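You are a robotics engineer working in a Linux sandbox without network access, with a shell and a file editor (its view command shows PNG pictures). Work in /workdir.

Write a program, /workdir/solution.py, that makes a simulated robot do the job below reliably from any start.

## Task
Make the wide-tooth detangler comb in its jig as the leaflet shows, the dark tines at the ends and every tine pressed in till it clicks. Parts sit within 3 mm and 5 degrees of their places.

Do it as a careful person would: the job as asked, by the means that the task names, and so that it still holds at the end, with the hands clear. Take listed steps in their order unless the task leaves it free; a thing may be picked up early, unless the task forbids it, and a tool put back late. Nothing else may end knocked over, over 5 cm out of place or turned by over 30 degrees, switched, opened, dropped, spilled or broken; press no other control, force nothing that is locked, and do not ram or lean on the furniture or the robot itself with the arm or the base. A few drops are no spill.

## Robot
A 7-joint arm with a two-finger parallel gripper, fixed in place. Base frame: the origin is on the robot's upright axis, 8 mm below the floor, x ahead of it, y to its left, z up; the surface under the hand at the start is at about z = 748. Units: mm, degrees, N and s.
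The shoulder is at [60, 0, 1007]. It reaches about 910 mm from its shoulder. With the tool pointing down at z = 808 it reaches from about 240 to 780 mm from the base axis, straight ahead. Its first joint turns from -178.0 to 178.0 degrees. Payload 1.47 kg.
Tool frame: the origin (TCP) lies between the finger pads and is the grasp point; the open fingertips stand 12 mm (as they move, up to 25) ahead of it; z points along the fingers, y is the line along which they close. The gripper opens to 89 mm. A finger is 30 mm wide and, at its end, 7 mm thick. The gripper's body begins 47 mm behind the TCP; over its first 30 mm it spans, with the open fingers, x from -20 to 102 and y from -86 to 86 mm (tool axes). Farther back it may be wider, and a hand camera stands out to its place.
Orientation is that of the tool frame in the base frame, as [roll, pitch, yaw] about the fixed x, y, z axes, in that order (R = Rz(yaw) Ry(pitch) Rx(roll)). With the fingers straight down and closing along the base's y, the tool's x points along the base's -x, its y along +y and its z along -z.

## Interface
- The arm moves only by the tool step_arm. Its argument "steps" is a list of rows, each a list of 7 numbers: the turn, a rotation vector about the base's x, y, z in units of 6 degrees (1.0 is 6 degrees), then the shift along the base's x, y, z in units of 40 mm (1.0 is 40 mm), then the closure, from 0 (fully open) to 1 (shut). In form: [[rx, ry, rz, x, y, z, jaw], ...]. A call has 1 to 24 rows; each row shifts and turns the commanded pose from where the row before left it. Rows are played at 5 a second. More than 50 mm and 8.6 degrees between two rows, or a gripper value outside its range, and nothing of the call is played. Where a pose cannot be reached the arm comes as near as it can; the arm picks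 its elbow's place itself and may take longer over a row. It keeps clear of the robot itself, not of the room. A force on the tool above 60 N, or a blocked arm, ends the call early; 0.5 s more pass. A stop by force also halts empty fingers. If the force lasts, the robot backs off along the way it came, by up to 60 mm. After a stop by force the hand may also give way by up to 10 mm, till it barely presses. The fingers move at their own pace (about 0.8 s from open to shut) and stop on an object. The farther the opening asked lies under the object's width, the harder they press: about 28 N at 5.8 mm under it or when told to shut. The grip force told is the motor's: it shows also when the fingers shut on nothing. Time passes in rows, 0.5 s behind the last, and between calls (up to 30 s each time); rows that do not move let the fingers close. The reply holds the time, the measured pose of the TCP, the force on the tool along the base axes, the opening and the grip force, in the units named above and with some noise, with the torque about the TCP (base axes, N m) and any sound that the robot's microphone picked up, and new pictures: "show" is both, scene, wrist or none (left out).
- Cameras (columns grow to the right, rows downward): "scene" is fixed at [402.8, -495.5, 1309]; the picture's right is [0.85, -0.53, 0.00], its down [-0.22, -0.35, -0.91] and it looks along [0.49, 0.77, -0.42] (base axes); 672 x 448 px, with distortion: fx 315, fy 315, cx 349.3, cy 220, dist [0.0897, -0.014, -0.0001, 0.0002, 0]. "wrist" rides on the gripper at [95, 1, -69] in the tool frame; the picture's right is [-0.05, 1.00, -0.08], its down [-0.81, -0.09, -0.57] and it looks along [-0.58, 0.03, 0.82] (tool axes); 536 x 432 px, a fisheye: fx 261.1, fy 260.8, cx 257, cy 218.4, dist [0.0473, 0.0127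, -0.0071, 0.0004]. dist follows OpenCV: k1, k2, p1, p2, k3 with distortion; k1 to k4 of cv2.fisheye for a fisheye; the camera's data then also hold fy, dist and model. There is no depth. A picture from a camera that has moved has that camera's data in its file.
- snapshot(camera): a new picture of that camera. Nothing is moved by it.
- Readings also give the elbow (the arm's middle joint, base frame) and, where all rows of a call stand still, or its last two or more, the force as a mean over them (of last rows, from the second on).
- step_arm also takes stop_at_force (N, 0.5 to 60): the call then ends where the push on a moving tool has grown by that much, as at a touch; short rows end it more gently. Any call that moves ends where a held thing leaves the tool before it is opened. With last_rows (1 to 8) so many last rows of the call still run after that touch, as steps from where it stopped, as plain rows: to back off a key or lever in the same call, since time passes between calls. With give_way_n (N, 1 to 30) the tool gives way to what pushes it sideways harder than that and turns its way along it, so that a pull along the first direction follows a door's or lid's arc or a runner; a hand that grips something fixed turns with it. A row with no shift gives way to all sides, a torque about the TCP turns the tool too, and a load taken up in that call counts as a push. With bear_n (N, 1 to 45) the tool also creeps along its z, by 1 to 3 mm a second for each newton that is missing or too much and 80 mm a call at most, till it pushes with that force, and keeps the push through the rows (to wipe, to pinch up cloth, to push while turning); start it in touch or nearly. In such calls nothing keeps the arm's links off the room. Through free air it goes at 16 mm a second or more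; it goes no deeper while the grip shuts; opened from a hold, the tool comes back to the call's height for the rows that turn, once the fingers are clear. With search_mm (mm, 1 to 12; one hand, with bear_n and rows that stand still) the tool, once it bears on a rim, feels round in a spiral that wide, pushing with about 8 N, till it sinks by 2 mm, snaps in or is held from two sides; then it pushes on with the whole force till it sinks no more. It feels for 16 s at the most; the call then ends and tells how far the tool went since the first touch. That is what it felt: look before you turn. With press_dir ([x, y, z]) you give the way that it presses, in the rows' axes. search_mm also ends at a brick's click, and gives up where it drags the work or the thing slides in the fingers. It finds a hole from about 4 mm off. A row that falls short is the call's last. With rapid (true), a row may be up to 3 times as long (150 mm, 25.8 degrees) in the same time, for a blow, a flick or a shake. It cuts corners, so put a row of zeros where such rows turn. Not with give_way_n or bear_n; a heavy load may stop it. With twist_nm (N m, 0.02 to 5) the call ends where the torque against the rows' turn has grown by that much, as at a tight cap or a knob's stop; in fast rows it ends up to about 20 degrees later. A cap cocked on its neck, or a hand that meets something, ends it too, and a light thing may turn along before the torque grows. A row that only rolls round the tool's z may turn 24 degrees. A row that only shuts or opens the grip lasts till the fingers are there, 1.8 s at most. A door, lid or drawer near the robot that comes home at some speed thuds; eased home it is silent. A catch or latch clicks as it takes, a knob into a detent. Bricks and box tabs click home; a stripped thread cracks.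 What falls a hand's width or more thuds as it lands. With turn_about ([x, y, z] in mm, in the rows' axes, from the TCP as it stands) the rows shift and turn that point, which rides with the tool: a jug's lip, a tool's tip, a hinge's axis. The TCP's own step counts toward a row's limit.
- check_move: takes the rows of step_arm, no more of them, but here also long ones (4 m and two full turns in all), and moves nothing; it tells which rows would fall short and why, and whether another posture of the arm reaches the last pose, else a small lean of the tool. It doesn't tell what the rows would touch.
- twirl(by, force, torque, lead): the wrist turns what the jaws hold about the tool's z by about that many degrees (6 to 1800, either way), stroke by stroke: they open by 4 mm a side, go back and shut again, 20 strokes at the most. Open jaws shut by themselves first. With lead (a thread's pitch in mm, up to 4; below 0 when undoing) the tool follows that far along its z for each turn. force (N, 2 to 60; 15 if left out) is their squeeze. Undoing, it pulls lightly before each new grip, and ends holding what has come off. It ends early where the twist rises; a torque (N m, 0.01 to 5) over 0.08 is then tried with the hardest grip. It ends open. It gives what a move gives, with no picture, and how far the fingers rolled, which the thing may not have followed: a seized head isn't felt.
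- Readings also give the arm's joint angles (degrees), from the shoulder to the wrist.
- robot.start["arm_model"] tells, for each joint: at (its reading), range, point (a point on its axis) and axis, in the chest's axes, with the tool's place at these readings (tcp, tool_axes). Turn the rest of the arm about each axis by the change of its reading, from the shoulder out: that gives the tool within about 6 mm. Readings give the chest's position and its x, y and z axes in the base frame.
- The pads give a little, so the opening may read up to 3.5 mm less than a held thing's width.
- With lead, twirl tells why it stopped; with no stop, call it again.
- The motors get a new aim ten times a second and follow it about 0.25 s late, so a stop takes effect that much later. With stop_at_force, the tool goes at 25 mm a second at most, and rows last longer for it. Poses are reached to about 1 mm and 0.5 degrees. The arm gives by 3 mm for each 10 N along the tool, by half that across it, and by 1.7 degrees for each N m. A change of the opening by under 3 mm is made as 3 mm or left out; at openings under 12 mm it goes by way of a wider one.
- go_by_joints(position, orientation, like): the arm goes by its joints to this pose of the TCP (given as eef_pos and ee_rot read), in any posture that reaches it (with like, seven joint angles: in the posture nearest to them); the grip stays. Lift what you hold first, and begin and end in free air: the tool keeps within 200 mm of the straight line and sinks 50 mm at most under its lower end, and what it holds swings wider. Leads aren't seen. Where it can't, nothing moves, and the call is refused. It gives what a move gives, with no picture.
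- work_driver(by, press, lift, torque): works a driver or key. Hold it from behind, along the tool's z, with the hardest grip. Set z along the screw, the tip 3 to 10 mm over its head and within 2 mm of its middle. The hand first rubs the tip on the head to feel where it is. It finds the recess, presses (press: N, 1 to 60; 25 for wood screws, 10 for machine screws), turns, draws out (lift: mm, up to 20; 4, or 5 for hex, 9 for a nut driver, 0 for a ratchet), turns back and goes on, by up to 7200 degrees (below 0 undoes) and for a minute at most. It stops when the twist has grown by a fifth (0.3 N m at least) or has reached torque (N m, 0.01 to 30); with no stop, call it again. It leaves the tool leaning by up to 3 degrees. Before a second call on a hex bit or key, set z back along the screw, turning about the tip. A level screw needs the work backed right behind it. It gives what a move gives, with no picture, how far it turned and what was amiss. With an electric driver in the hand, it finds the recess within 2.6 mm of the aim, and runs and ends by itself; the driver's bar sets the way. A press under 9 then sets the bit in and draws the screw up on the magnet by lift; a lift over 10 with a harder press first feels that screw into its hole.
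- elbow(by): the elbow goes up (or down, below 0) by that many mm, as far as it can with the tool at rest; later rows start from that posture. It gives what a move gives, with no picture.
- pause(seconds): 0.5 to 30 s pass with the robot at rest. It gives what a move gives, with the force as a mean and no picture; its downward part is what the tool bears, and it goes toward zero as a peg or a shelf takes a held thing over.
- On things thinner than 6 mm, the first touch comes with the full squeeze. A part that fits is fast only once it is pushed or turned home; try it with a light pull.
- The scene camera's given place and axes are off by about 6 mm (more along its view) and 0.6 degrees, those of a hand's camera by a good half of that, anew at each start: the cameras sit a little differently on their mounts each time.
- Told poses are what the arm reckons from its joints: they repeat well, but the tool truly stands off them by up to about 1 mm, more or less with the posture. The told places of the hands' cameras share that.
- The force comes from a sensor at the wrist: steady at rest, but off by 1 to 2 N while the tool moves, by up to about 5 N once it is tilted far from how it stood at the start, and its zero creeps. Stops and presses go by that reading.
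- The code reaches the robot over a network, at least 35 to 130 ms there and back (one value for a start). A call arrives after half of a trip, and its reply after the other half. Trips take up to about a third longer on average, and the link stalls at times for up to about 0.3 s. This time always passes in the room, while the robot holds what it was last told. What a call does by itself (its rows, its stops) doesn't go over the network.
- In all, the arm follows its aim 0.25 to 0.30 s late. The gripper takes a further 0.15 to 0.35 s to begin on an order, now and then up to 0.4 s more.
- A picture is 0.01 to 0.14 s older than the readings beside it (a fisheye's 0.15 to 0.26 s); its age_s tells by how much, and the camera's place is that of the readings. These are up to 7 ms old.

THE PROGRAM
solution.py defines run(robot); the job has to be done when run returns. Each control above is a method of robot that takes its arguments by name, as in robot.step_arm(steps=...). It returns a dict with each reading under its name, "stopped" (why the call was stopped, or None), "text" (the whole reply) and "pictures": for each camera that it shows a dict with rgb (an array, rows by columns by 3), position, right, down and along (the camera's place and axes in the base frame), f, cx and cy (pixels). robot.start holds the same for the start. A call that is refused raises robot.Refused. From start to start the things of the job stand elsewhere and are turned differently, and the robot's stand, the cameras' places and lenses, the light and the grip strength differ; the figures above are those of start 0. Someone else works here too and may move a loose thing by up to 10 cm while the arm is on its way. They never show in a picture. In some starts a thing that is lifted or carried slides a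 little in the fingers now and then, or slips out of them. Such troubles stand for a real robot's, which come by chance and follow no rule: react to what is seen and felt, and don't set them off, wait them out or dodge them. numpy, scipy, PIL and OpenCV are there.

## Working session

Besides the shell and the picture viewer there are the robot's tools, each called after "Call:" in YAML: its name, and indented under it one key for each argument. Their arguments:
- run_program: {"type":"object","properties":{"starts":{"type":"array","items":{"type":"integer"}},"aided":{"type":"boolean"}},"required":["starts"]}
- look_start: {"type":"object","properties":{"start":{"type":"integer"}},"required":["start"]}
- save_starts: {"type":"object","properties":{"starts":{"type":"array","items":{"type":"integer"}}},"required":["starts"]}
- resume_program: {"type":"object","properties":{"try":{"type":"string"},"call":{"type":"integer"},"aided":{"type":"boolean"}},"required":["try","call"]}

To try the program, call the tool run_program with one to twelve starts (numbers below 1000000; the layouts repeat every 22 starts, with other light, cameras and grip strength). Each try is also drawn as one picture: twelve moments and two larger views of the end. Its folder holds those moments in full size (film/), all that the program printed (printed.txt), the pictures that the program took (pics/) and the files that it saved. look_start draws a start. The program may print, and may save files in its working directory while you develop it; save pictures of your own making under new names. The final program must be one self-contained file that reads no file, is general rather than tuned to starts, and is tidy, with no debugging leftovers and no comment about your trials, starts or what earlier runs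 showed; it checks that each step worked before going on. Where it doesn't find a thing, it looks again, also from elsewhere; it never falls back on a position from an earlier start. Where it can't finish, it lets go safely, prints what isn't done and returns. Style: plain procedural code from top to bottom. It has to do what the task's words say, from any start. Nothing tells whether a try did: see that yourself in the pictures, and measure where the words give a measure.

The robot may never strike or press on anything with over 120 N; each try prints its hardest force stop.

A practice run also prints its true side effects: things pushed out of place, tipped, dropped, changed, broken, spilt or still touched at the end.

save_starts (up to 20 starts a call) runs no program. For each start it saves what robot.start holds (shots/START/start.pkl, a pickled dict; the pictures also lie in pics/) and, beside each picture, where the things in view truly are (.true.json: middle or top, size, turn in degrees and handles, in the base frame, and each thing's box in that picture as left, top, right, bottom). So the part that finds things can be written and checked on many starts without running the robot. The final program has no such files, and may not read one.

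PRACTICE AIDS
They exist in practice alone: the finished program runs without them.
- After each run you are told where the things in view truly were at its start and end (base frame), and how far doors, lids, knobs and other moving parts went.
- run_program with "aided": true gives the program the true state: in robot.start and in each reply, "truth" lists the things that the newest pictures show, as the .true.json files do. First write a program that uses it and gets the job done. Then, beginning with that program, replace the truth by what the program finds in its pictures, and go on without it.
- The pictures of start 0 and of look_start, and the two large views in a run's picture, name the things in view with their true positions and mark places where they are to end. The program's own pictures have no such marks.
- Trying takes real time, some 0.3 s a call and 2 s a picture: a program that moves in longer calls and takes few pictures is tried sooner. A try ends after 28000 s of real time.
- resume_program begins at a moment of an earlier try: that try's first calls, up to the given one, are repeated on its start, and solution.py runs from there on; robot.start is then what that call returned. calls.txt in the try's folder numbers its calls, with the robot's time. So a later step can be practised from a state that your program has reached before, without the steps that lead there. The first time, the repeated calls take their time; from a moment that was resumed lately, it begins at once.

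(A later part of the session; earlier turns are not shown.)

```bash
cd /workdir && grep -v '# dev$' src/50_plan.py; grep -v '# dev$' src/75_strays.py
```

```text
# ---------------------------------------------------------------- choosing grips

@cache
def hand_shape(gap):
    """The hand and the wrist in the tool frame: boxes, as ranges of x, y and z, and points that fill them."""
    half, tip = gap / 2, fingertip(gap)
    pad = [(-15, 15), (half - 3, half + 7), (tip - 28, tip)]
    joint = [(-17, 17), (half, half + 19), (tip - 60, tip - 28)]
    mirrored = [[x, (-far, -near), z] for x, (near, far), z in (pad, joint)]
    boxes = [pad, joint, *mirrored,
             [(-17, 17), (-half - 43, half + 43), (-77, tip - 60)],
             [(-17, 17), (-66, 66), (-77, -50)],
             [(-21, 28), (-54, 54), (-77, -47)],
             [(-38, 38), (-54, 54), (-130, -77)],
             [(70, 110), (-22, 22), (-90, -47)],
             [(-75, 70), (-30, 30), (-130, -75)],
             [(-55, 55), (-55, 55), (-300, -130)]]
    spacings = (5, 12, 5, 12, 22, 35, 25, 30, 22, 40, 60)
    return np.array(boxes), np.vstack([box_points(*box, spacing) for box, spacing in zip(boxes, spacings)])


def jig_coordinates(job, points):
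    return (points - job.fixture[:3]) @ turn(UP * job.fixture[3])


def ground_room(job, points, table=True):
    """How near in mm the points come to the table, the jig, the racks or the leaflet; below 0 within one."""
    local = jig_coordinates(job, points)
    low = local[local[:, 2] < local[:, 2].min() + 60]
    along, half_along, half_front, top = job.blocks.T
    beside = np.maximum(abs(low[:, :1] - along) - half_along, abs(low[:, 1:2]) - half_front)
    blocks = np.maximum(beside, low[:, 2:] - top)
    edge, angle = job.leaflet
    leaflet = np.maximum((points - edge) @ axis_of([0, 0, 0, angle + 90, LEAFLET_LEAN]),
                         abs((points - edge) @ unit(angle)) - 0.62 * LEAFLET_WIDTH)
    return min(blocks.min(), leaflet.min(), local[:, 2].min() if table else np.inf)


def posts_about(job, place, spared=None):
    """Points up the tines and bottles that stand about a place, except the one at the spared point."""
    tops = np.vstack([job.standing, *[tine.foot + UP * (TINE_LENGTH[tine.kind] * job.size - 3)
                                      for tine in job.racked + job.fitted]])
    tops = tops[np.linalg.norm(tops - place, axis=1) < 260]
    if spared is not None:
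        tops = tops[np.linalg.norm((tops - spared)[:, :2], axis=1) > 8]
    return np.vstack([tops - drop * UP for drop in range(0, 45, 9)])


def room(job, points, table=True):
    """How near in mm the points come to anything; below 0 within it."""
    posts = np.linalg.norm(points[:, None] - posts_about(job, points.mean(0)), axis=-1)
    return min(ground_room(job, points, table), posts.min(initial=40) - POST_RADIUS)


def room_for_hand(job, tcp, tool, gap, spared=None, table=True):
    """How near in mm the hand comes to anything at this pose."""
    boxes, points = hand_shape(gap)
    posts = (posts_about(job, tcp, spared)[:, None] - tcp) @ tool
    outside = np.linalg.norm(posts - np.clip(posts, boxes[..., 0], boxes[..., 1]), axis=-1)
    return min(ground_room(job, tcp + points @ tool.T, table), outside.min(initial=40) - POST_RADIUS)


def wrist_room(tcp, tool):
    """How many degrees of roll a pose leaves the wrist."""
    return abs(angle_of((SHOULDER - tcp) @ tool))


def awkwardness(job, tcp, tool, gap, spared):
    """Cost of a grip for the wrist's roll and for coming near other things."""
    return (2 * max(0.0, 25 - wrist_room(tcp, tool))
            + 4 * max(0.0, 12 - room_for_hand(job, tcp + 6 * UP, tool, gap, spared=spared)))


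def standing_grip(job, tine):
    """The most upright grip of a standing tine that the arm reaches with room to lift; None if there is none."""
    grips = []
    for heading in job.fixture[3] + np.arange(-180.0, 180.0, 10.0):
        for tilt in np.arange(0.0, 30.0, 2.0):
            tool = tool_axes(heading, tilt)
            tcp = tine.foot + UP * (TINE_FREE + 0.3 * tilt) - tool @ TINE_GRIP
            if stretch(tcp + 40 * UP, tool) <= ARM_SPAN:
                cost = tilt + 0.12 * abs(heading - job.fixture[3]) + awkwardness(job, tcp, tool, 22, tine.foot)
                grips.append(SimpleNamespace(cost=cost, tcp=tcp, tool=tool, tilt=tilt))
                break
    return min(grips, key=lambda grip: grip.cost, default=None)


def flat_grip(job, tine):
    """The grip of a tine lying on the table from which the hand can stand it up; its ease is below 0 if it won't do."""
    tool, width = tool_axes(angle_of(tine.axis), FLAT_TILT), TINE_WIDTH[tine.kind] * job.size
    corner = np.array([*(tine.foot + 29 * job.size * tine.axis)[:2], job.fixture[2] + 0.8])
    tcp = corner - tool @ [-15, 0, FINGERTIP]
    span, bend = stretch(tcp, tool), np.linalg.norm(((SHOULDER - tcp) @ tool)[:2])
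    wrist = jig_coordinates(job, tcp - WRIST_BACK * tool[:, 2])
    ease = min((ARM_SPAN - 10 - span) / 3, (span - 370) / 3, (bend - 280) / 4, wrist_room(tcp, tool) - 35,
               wrist[1] + 40, 320 - abs(wrist[0]), 15 - 150 * abs(tine.axis[2]),
               10 * (job.fixture[2] + 8 - (tine.foot + 25 * tine.axis)[2]))
    if ease > 0:
        ease = min(ease, room_for_hand(job, tcp, tool, width + 12, table=False) - 6)
    return SimpleNamespace(ease=ease, tcp=tcp, tool=tool, gap=width + 12, width=width)


def loose_grip(job, tine):
    """The best grip from above, by its sides or its ends, of a tine that lies or leans anywhere; None if there is none.

    Grips much like one that has failed there count as worse.
    """
    length, width = TINE_LENGTH[tine.kind] * job.size, TINE_WIDTH[tine.kind] * job.size
    ways = [(about, station * job.size, width, slack, 14.5, cost) for about in (0, 180)
            for station, extra in ((14, 2), (22, 0), (31, 1)) for slack, cost in ((12, extra), (5, extra + 8))]
    if abs(tine.axis[2]) < 0.25:
        ways += [(about + skew, length / 2, length * unit(skew)[0], 12, 14.5 - length / 2 * abs(unit(skew)[1]),
                  14 + abs(skew) / 3) for about in (90, 270) for skew in range(-28, 29, 7)]
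    best = SimpleNamespace(cost=np.inf)
    for way, tilt, edgewise in product(ways, (0, 5, -5, 12, -12, 24, -24, 34, -34), (0, 0.5, -0.5, 0.85, -0.85, 1, -1)):
        about, station, across, slack, most, cost = way
        tool, gap = tool_axes(angle_of(tine.axis) + about, tilt), across + slack
        tcp = tine.foot + station * tine.axis - tool @ [edgewise * most, 0, fingertip(gap)]
        cost += 0.15 * abs(tilt) + 10 * edgewise**4 + 2 * max(0.0, 25 - wrist_room(tcp, tool))
        cost += 25 * sum(np.exp(-np.linalg.norm((tcp - place)[:2]) / 3) for place in job.failed_grips)
        if cost + 5 > best.cost or tilt * edgewise < -5 or stretch(tcp + 30 * UP, tool) > ARM_SPAN + 6:
            continue
        for depth in (6.0, 3.3, 2.0):
            beside = room_for_hand(job, tcp + (3 - depth) * UP, tool, gap)
            total = cost + 30 / depth + 6 * max(0.0, 3.8 - beside)
            sunk = job.fixture[2] + depth - (tcp + tool @ [15 * np.sign(tilt), 0, fingertip(gap)])[2]
            if beside > -0.5 and sunk < 0.8 and total < best.cost:
                best = SimpleNamespace(cost=total, tcp=tcp - depth * UP, tool=tool, gap=gap, width=across)
    return best if best.cost < np.inf else None


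def laying_pose(job, held):
    """Where to lay the held tine down in front of the jig so that it can be gripped flat."""
    tilt = min(np.arange(FLAT_TILT, 21.0, 2.0), key=lambda t: abs(tool_axes(0, t)[2] @ held.axis) + abs(t) / 500)
    middle = held.foot + held.axis * TINE_LENGTH[held.kind] * job.size / 2
    poses = []
    for along, front, angle in product((-60, 0, 60), (75, 110), range(0, 360, 10)):
        place = at(job.fixture, along, front, 4.5)
        tool = tool_axes(angle - angle_of(tool_axes(0, tilt) @ held.axis), tilt)
        tcp = place - tool @ middle
        ease = flat_grip(job, tine_at([*place, angle, 0], job.size, held.kind)).ease
        poses.append((min(ease, wrist_room(tcp, tool) - 25) - np.linalg.norm(tcp - job.tcp) / 100, tcp, tool))
    return max(poses, key=lambda pose: pose[0])[1:]


def spine_pose(job, spine, about, tilt, lean=0.0):
    """The pose that grips a spine; about is 0 with the camera over the handle, 180 with it over the holes."""
    tool = frame_of(spine) @ tool_axes(about, tilt, lean)
    depth = SPINE_HEIGHT * job.size - 8.5 - 0.25 * abs(tilt) - 0.2 * abs(lean)
    return spine[:3] + SPINE_GRIP * axis_of(spine) - depth * UP - FINGERTIP * tool[:, 2], tool


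def spine_grip(job, spine, goal):
    """The handiest grip (about, tilt, lean) that serves both where the spine lies and at its goal."""
    grips = []
    for about in (0, 180):
        for tilt in np.arange(-20.0, 21.0, 4.0):
            for lean in np.arange(-16.0, 17.0, 4.0):
                poses = spine_pose(job, spine, about, tilt, lean), spine_pose(job, goal, about, tilt)
                if all(stretch(tcp + 40 * UP, tool) <= ARM_SPAN for tcp, tool in poses):
                    cost = abs(tilt) + 2 * abs(lean) + sum(awkwardness(job, *pose, 32, spine[:3]) for pose in poses)
                    grips.append((cost + about / 60, about, tilt, lean))
    if not grips:
        raise Trouble("the spine is out of reach")
    return min(grips)[1:]


# ---------------------------------------------------------------- tines that have gone astray

def look_round(job, spot):
    """Pictures of a place on the table from three sides."""
    sides = ((35, 12), (115, 4), (205, 8))
    return [look_clear(job, spot, azimuth_of(spot) + swing, tilt, 250) for swing, tilt in sides]


def find_stray(job, kind, sockets):
    """Looks for a tine of this kind, first where one was last known to be, then all over the table; None if in vain."""
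    lookouts = [at(job.fixture, along, front, 0) for front in (110, -40, 270) for along in (0, 230, -230)]
    lookouts.sort(key=lambda spot: np.linalg.norm(spot - job.last_seen))
    hint, visited = np.array([*job.last_seen[:2], job.fixture[2]]), []
    for number, lookout in enumerate([hint] + lookouts):
        wide = look_clear(job, lookout, azimuth_of(lookout) + (70 if number else 35), 0, 330)
        spots = [spot for spot, _ in warm_patches(job, stray_warmth(job, wide)) if on_table(job, wide, spot)]
        spots += [foot for foot in sockets if np.linalg.norm((foot - lookout)[:2]) < 25]
        crowded = [room(job, spot[None] + 45 * UP) < 0 for spot in spots]
        for k in np.argsort([np.linalg.norm(spot - hint) + 300 * near for spot, near in zip(spots, crowded)]):
            if sum(np.linalg.norm(spots[k] - spot) < 40 for spot in visited) <= min(number, 1):
                visited.append(spots[k])
                tine = stray_at(job, spots[k], kind, sockets)
                if tine is not None:
                    return tine
    return None


def stray_at(job, spot, kind, sockets):
    """The tine of this kind that close pictures show about a spot, or None."""
    pics = look_round(job, spot)
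    maps = [stray_warmth(job, pic) for pic in pics]
    for first in range(len(maps)):
        for point, level in warm_patches(job, maps[first]):
            if np.linalg.norm(point - spot) < 70:
                tine = fit_tine(job, maps[first:] + maps[:first], point, level, kind, sockets)
                if tine is not None and tine_kind(pics, job.mount, job.size, tine.foot, tine.axis) == kind:
                    return tine
    return None


def held_as(job, tine, tilt=None):
    """A tine just gripped, in the tool frame; tilt is the tool's tilt that stands it upright."""
    return SimpleNamespace(kind=tine.kind, foot=(tine.foot - job.tcp) @ job.tool, axis=tine.axis @ job.tool, tilt=tilt)


def reach_down(job, grip):
    """Sets the open fingers round a lying tine, as deep as the grip asks or the ground allows.

    Fingers that land on an edge beside the tine step off that edge.
    """
    clear_hand(job, grip.gap)
    travel(job, grip.tcp + 60 * UP, grip.tool, clear_height(job, grip.tcp + 100 * UP, grip.tool))
    approach(job, grip.tcp + 16 * UP, grip.tool)
    away = max((unit(angle) for angle in range(0, 360, 15)),
               key=lambda way: room_for_hand(job, grip.tcp + 2 * way, grip.tool, grip.gap, table=False))
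    for sidestep in (0.0, 1.2, 2.4):
        target = grip.tcp + sidestep * away
        lower_onto(job, np.zeros(3), target + 16 * UP, grip.tool)
        touch, _ = press(job, np.zeros(3), target, 3.5, lambda _: TOUCH)
        if touch is None or touch > -3:
            return
    raise Mishap("the fingers met something beside the tine")


def take_flat_tine(job, tine, grip):
    """Grips a lying tine with the hand leaning over its tip; returns how it is held."""
    reach_down(job, grip)
    ground = (job.tcp + job.tool @ [-15, 0, FINGERTIP])[2]
    grip_part(job, grip.width)
    heading = heading_of(job.tool)
    foot = job.tcp + unit(heading) * ((tine.foot - job.tcp) @ unit(heading))
    foot[2] = ground + grip.width / 2
    held = held_as(job, SimpleNamespace(kind=tine.kind, foot=foot, axis=unit(heading)), FLAT_TILT + 90)
    held.foot[1] = 0
    return held


def move_loose_tine(job, tine):
    """Takes a tine from an awkward place or posture and lays it down where it is easy to grip."""
    grip = loose_grip(job, tine)
    if grip is None:
        raise Mishap("there is no room to grip the stray tine")
    job.failed_grips.append(grip.tcp)
    reach_down(job, grip)
    move(job, job.tcp + UP * (fingertip(grip.width) - fingertip(grip.gap)))
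    grip_part(job, grip.width)
    lay_down(job, held_as(job, tine))


def lay_down(job, held):
    tcp, tool = laying_pose(job, held)
    move(job, job.tcp + 12 * UP, pace=5)
    carry(job, tcp + 14 * UP, tool, tine_points(held, job.size, 10))
    put_down(job)
```

```bash
cd /workdir && grep -v '# dev$' src/80_tines.py
```

```text
# ---------------------------------------------------------------- fitting the tines

def take_standing_tine(job, tines):
    """Grips the handiest of some standing tines; returns how it is held."""
    grips = [(standing_grip(job, tine), tine) for tine in tines]
    grip, tine = min(grips, key=lambda pair: pair[0].cost if pair[0] else np.inf)
    if grip is None:
        raise Trouble("a tine is out of reach")
    job.jaw = 1 - 22 / FULL_GAP
    travel(job, grip.tcp + 55 * UP, grip.tool)
    job.racked = [other for other in job.racked if other is not tine]
    approach(job, grip.tcp, grip.tool)
    lower_onto(job, np.zeros(3), grip.tcp, grip.tool)
    grip_part(job, TINE_WIDTH[tine.kind] * job.size)
    held = held_as(job, tine, grip.tilt)
    held.foot[1] = 0
    return held


def bring_tine(job, held, index):
    """Carries the held tine round the front of the jig to its hole; measures both there and corrects the held foot."""
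    angle, load = job.fixture[3], tine_points(held, job.size, 10)
    along, front, _ = jig_coordinates(job, job.tcp + job.tool @ held.foot)
    move(job, job.tcp + 14 * job.size * UP, pace=5)
    low, stops = RACK_TOP * job.size + 5, []
    if abs(along) > 150 and held.tilt < 30:
        lane = np.sign(along) * 158
        stops = [(lane, front, low, job.tool), (lane, max(front, 55), low, job.tool)]
    high = (JIG_FLOOR + SPINE_HEIGHT) * job.size + 8
    for *place, tool in stops + [(HOLES[index] * job.size - 10, 50, high, tool_axes(angle, -20))]:
        carry(job, at(job.fixture, *place) - tool @ held.foot, tool, load)
    if job.reply["finger_gap"] < job.holding - 0.8:
        held.foot = held.foot - TINE_FREE * held.axis
        lay_down(job, held)
        raise Mishap("it slid in the fingers")
    pic, leeway = look(job), np.array([1, 1, 0.01, 0.2, 0.01])
    job.spine, seen = fit_spine([pic], job.mount, job.size, job.seat, leeway, range(index, 8))
    if not seen:
        lay_down(job, held)
        raise Mishap("the spine's holes didn't show in their places")
    sight = measure_foot(pic, job.mount, job.size, held)
    if sight is not None:
        beside, below = sight
        held.foot = held.foot + [0, beside, 0] - held.axis * (below - 1.5 if abs(below - 1.5) > 2 else 0)


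def caught_sideways(job):
    """Whether the held tine resists a nudge to either side, as it does with its peg in a hole."""
    side, forces = job.tool[:, 1], []
    for shift in (2.0, -4.0, 2.0):
        play(job, [(np.zeros(3), shift * side)] + [(np.zeros(3), np.zeros(3))] * 2)
        forces.append(job.force @ side)
    return forces[1] - forces[0] > 1.5 or job.clicked


def insert_tine(job, held, index):
    """Feels the held tine into its hole, presses till it clicks or as hard as the grip bears, and lets go."""
    flat = held.tilt > 30
    heading = job.fixture[3] - (28 if flat else 0)
    tool, hole = tool_axes(heading, held.tilt), hole_places(job.spine, job.size)[index]
    beside = 32 * unit(job.fixture[3] + 90) - 6 * unit(job.fixture[3])
    move(job, hole + beside + 14 * UP - tool @ held.foot, tool, pace=15)
    limits = FLAT_PUSH if flat else UPRIGHT_PUSH
    job.clicked, job.presses = False, 0
    for ahead, left in PROBES:
        target = hole + ahead * unit(heading) + left * unit(heading + 90)
        lower_onto(job, held.foot, target + 3 * UP, tool)
        _, way = press(job, held.foot, target, PEG_LENGTH * job.size + 1,
                       lambda sunk: limits[np.searchsorted(PUSH_STAGES, sunk)], yielding=not flat)
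        if job.clicked or way > PUSH_STAGES[0] and caught_sideways(job):
            set_gap(job, 22)
            return
    lay_down(job, held)
    raise Mishap("the tine didn't find its hole")


def press_from_above(job, index):
    """Presses a started tine home with the shut fingertips."""
    tool = tool_axes(job.fixture[3])
    top = hole_places(job.spine, job.size)[index] + (TINE_LENGTH[HOLE_KINDS[index]] - PEG_LENGTH) * job.size * UP
    travel(job, top + 24 * UP - tool @ TINE_GRIP, tool, top[2] + FINGERTIP + 24)
    set_gap(job, 0)
    lower_onto(job, TINE_GRIP, top + 10 * UP, tool)
    press(job, TINE_GRIP, top, 4.0, lambda _: 42.0)
    if not job.clicked:
        job.presses += 1
        raise Mishap("it didn't click")


def fetch_tine(job, index, attempt):
    """Gets a tine for a hole, at first a stray one rather than one from the racks.

    Returns how it is held, or None if it already stands in that hole. One that stands there and won't click
    is taken out and laid down for a new look.
    """
    kind = HOLE_KINDS[index]
    racked = [tine for tine in job.racked if tine.kind == kind]
    started = hole_places(job.spine, job.size)[index] - 4 * UP
    sockets = [started] + [slot for slot in job.slots if all(np.any(tine.foot != slot) for tine in job.racked)]
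    astray = len(racked) < HOLE_KINDS[index:].count(kind) and (attempt < 6 or not racked)
    for _ in range(4):
        tine = find_stray(job, kind, sockets) if astray else None
        if tine is None:
            if not racked:
                raise Trouble(f"no {kind} tine was found")
            return take_standing_tine(job, racked)
        job.last_seen = tine.foot + 30 * tine.axis
        if tine.axis[2] > 0.97:
            socket = min(sockets, key=lambda foot: np.linalg.norm((foot - tine.foot)[:2]))
            if np.linalg.norm((socket - tine.foot)[:2]) > 6:
                socket = np.array([*job.last_seen[:2], tine.foot[2]])
            if socket is started and job.presses < 2:
                return None
            held = take_standing_tine(job, [SimpleNamespace(foot=socket, axis=UP, kind=kind)])
            if socket is not started:
                return held
            lay_down(job, held)
        else:
            grip = flat_grip(job, tine)
            if grip.ease > 0 and all(np.linalg.norm(grip.tcp - place) > 6 for place in job.failed_grips):
                job.failed_grips.append(grip.tcp)
                return take_flat_tine(job, tine, grip)
            move_loose_tine(job, tine)
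        clear_hand(job)
    raise Mishap("the stray tine won't stay where it is laid")


def place_tine(job, index):
    """Fits a tine into a hole, trying again after each mishap until it has clicked."""
    for attempt in range(12):
        job.clicked = False
        try:
            held = fetch_tine(job, index, attempt)
            if held is not None:
                bring_tine(job, held, index)
                insert_tine(job, held, index)
            if not job.clicked:
                press_from_above(job, index)
        except Mishap as mishap:
            print(f"tine {index + 1}: {mishap}")
            clear_hand(job)
        else:
            foot = hole_places(job.spine, job.size)[index] - UP * PEG_LENGTH * job.size
            job.fitted.append(SimpleNamespace(foot=foot, axis=UP, kind=HOLE_KINDS[index]))
            return
    raise Trouble(f"tine {index + 1} wouldn't go in")
```

```bash
cd /workdir && python3 - <<'E'
import pickle,glob,sys,numpy as np
sys.path.insert(0,'dev')
fs=sorted(glob.glob('runs/043_start38/p*.pkl'),key=lambda f:int(f.split('/p')[-1][:-4]))
last=None
for f in fs:
    try: p,j=pickle.load(open(f,'rb'))
    except Exception as e: print(f,e); continue
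    T=[t for t in p.get('truth') or [] if 'leaflet' in t['name']]
    s=[(t['name'],np.round(t['centre'],0).tolist(),t.get('yaw')) for t in T if 'comb' in t['name'] or True]
    print(f.split('/')[-1],s)
E
```

```text
p006.pkl [('comb leaflet', [806.0, 0.0, 856.0], -93.0)]
p008.pkl [('comb leaflet', [806.0, 0.0, 856.0], -93.0)]
p010.pkl [('comb leaflet', [806.0, 0.0, 856.0], -93.0)]
p012.pkl [('comb leaflet', [806.0, 0.0, 856.0], -93.0)]
p015.pkl [('comb leaflet', [806.0, 0.0, 856.0], -93.0)]
p018.pkl [('comb leaflet', [806.0, 0.0, 856.0], -93.0)]
p020.pkl [('comb leaflet', [806.0, 0.0, 856.0], -93.0)]
p022.pkl [('comb leaflet', [806.0, 0.0, 856.0], -93.0)]
p025.pkl []
p030.pkl [('comb leaflet', [806.0, 0.0, 856.0], -93.0)]
p035.pkl [('comb leaflet', [806.0, 0.0, 856.0], -93.0)]
p046.pkl [('comb leaflet', [806.0, 0.0, 856.0], -93.0)]
p050.pkl [('comb leaflet', [806.0, 0.0, 856.0], -93.0)]
p054.pkl [('comb leaflet', [806.0, 0.0, 856.0], -93.0)]
p059.pkl [('comb leaflet', [806.0, 0.0, 856.0], -93.0)]
p062.pkl [('comb leaflet', [806.0, 0.0, 856.0], -93.0)]
p074.pkl [('comb leaflet', [806.0, 0.0, 856.0], -93.0)]
p077.pkl [('comb leaflet', [806.0, 0.0, 856.0], -93.0)]
p079.pkl [('comb leaflet', [806.0, 0.0, 856.0], -93.0)]
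p082.pkl [('comb leaflet', [806.0, 0.0, 856.0], -93.0)]
p084.pkl [('comb leaflet', [806.0, 0.0, 856.0], -93.0)]
p106.pkl [('comb leaflet', [806.0, 0.0, 856.0], -93.0)]
p108.pkl [('comb leaflet', [806.0, 0.0, 856.0], -93.0)]
p111.pkl [('comb leaflet', [806.0, 0.0, 856.0], -93.0)]
p113.pkl [('comb leaflet', [806.0, 0.0, 856.0], -93.0)]
p149.pkl [('comb leaflet', [806.0, 0.0, 856.0], -93.0)]
p151.pkl [('comb leaflet', [806.0, 0.0, 856.0], -93.0)]
p154.pkl [('comb leaflet', [806.0, 0.0, 856.0], -93.0)]
p156.pkl [('comb leaflet', [806.0, 0.0, 856.0], -93.0)]
p183.pkl [('comb leaflet', [806.0, 0.0, 856.0], -93.0)]
p257.pkl [('comb leaflet', [806.0, 0.0, 856.0], -93.0)]
p267.pkl [('comb leaflet', [806.0, 0.0, 856.0], -93.0)]
p269.pkl [('comb leaflet', [806.0, 0.0, 856.0], -93.0)]
p272.pkl [('comb leaflet', [806.0, 0.0, 856.0], -93.0)]
p274.pkl [('comb leaflet', [806.0, 0.0, 856.0], -93.0)]
p277.pkl [('comb leaflet', [806.0, 0.0, 856.0], -93.0)]
p279.pkl [('comb leaflet', [806.0, 0.0, 856.0], -93.0)]
p281.pkl [('comb leaflet', [806.0, 0.0, 856.0], -93.0)]
p283.pkl []
p285.pkl []
p287.pkl [('comb leaflet', [806.0, 0.0, 856.0], -93.0)]
p290.pkl [('comb leaflet', [806.0, 0.0, 856.0], -93.0)]
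p292.pkl [('comb leaflet', [806.0, 0.0, 856.0], -93.0)]
p295.pkl [('comb leaflet', [806.0, 0.0, 856.0], -93.0)]
p297.pkl [('comb leaflet', [806.0, 0.0, 856.0], -93.0)]
p300.pkl [('comb leaflet', [806.0, 0.0, 856.0], -93.0)]
p302.pkl [('comb leaflet', [806.0, 0.0, 856.0], -93.0)]
p305.pkl [('comb leaflet', [806.0, 0.0, 856.0], -93.0)]
p307.pkl [('comb leaflet', [806.0, 0.0, 856.0], -93.0)]
p309.pkl [('comb leaflet', [806.0, 0.0, 856.0], -93.0)]
p312.pkl [('comb leaflet', [806.0, 0.0, 856.0], -93.0)]
p315.pkl [('comb leaflet', [806.0, 0.0, 856.0], -93.0)]
p317.pkl [('comb leaflet', [806.0, 0.0, 856.0], -93.0)]
p319.pkl [('comb leaflet', [806.0, 0.0, 856.0], -93.0)]
p322.pkl [('comb leaflet', [806.0, 0.0, 856.0], -93.0)]
p324.pkl [('comb leaflet', [806.0, 0.0, 856.0], -93.0)]
p327.pkl [('comb leaflet', [806.0, 0.0, 856.0], -93.0)]
p329.pkl [('comb leaflet', [806.0, 0.0, 856.0], -93.0)]
p332.pkl [('comb leaflet', [806.0, 0.0, 856.0], -93.0)]
p334.pkl [('comb leaflet', [806.0, 0.0, 856.0], -93.0), ('roll-on leaflet', [846.0, -419.0, 856.0], -95.0)]
p336.pkl []
p339.pkl []
p341.pkl []
p344.pkl [('comb leaflet', [806.0, 0.0, 856.0], -93.0)]
p347.pkl [('comb leaflet', [806.0, 0.0, 856.0], -93.0)]
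p349.pkl [('comb leaflet', [806.0, 0.0, 856.0], -93.0)]
p353.pkl []
p355.pkl []
p357.pkl [('comb leaflet', [806.0, 0.0, 856.0], -93.0)]
p360.pkl [('comb leaflet', [806.0, 0.0, 856.0], -93.0), ('roll-on leaflet', [846.0, -419.0, 856.0], -95.0)]
p363.pkl [('comb leaflet', [806.0, 0.0, 856.0], -93.0), ('roll-on leaflet', [846.0, -419.0, 856.0], -95.0)]
p378.pkl [('comb leaflet', [806.0, 0.0, 856.0], -93.0)]
p435.pkl [('comb leaflet', [806.0, 0.0, 856.0], -93.0)]
p437.pkl [('comb leaflet', [806.0, 0.0, 856.0], -93.0)]
p440.pkl [('comb leaflet', [806.0, 0.0, 856.0], -93.0)]
p443.pkl [('comb leaflet', [806.0, 0.0, 856.0], -93.0)]
p445.pkl [('comb leaflet', [806.0, 0.0, 856.0], -93.0)]
p448.pkl [('comb leaflet', [806.0, 0.0, 856.0], -93.0)]
p450.pkl [('comb leaflet', [806.0, 0.0, 856.0], -93.0)]
p513.pkl [('comb leaflet', [809.0, -9.0, 856.0], -92.0)]
p515.pkl [('comb leaflet', [809.0, -9.0, 856.0], -92.0)]
p518.pkl [('comb leaflet', [809.0, -9.0, 856.0], -92.0)]
p520.pkl [('comb leaflet', [809.0, -9.0, 856.0], -92.0)]
p559.pkl [('comb leaflet', [809.0, -9.0, 856.0], -92.0)]
p561.pkl [('comb leaflet', [809.0, -9.0, 856.0], -92.0)]
p564.pkl [('comb leaflet', [809.0, -9.0, 856.0], -92.0)]
p566.pkl [('comb leaflet', [809.0, -9.0, 856.0], -92.0)]
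p593.pkl [('comb leaflet', [809.0, -9.0, 856.0], -92.0)]
p671.pkl [('comb leaflet', [809.0, -9.0, 856.0], -92.0)]
p673.pkl [('comb leaflet', [809.0, -9.0, 856.0], -92.0)]
p676.pkl [('comb leaflet', [809.0, -9.0, 856.0], -92.0)]
p678.pkl [('comb leaflet', [809.0, -9.0, 856.0], -92.0)]
p742.pkl [('comb leaflet', [809.0, -9.0, 856.0], -92.0)]
p744.pkl [('comb leaflet', [809.0, -9.0, 856.0], -92.0)]
p747.pkl [('comb leaflet', [809.0, -9.0, 856.0], -92.0)]
p749.pkl [('comb leaflet', [809.0, -9.0, 856.0], -92.0)]
p777.pkl [('comb leaflet', [809.0, -9.0, 856.0], -92.0)]
p852.pkl [('comb leaflet', [809.0, -9.0, 856.0], -92.0)]
p926.pkl [('comb leaflet', [809.0, -9.0, 856.0], -92.0)]
p999.pkl [('comb leaflet', [809.0, -9.0, 856.0], -92.0)]
p1042.pkl [('comb leaflet', [809.0, -9.0, 856.0], -92.0)]
p1044.pkl [('comb leaflet', [809.0, -9.0, 856.0], -92.0)]
p1047.pkl [('comb leaflet', [809.0, -9.0, 856.0], -92.0)]
p1049.pkl [('comb leaflet', [809.0, -9.0, 856.0], -92.0)]
p1085.pkl [('comb leaflet', [809.0, -9.0, 856.0], -92.0)]
p1087.pkl [('comb leaflet', [809.0, -9.0, 856.0], -92.0)]
p1090.pkl [('comb leaflet', [809.0, -9.0, 856.0], -92.0)]
p1092.pkl [('comb leaflet', [809.0, -9.0, 856.0], -92.0)]
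p1120.pkl [('comb leaflet', [809.0, -9.0, 856.0], -92.0)]
p1181.pkl [('comb leaflet', [809.0, -9.0, 856.0], -92.0)]
p1184.pkl [('comb leaflet', [809.0, -9.0, 856.0], -92.0)]
p1186.pkl [('comb leaflet', [809.0, -9.0, 856.0], -92.0)]
```

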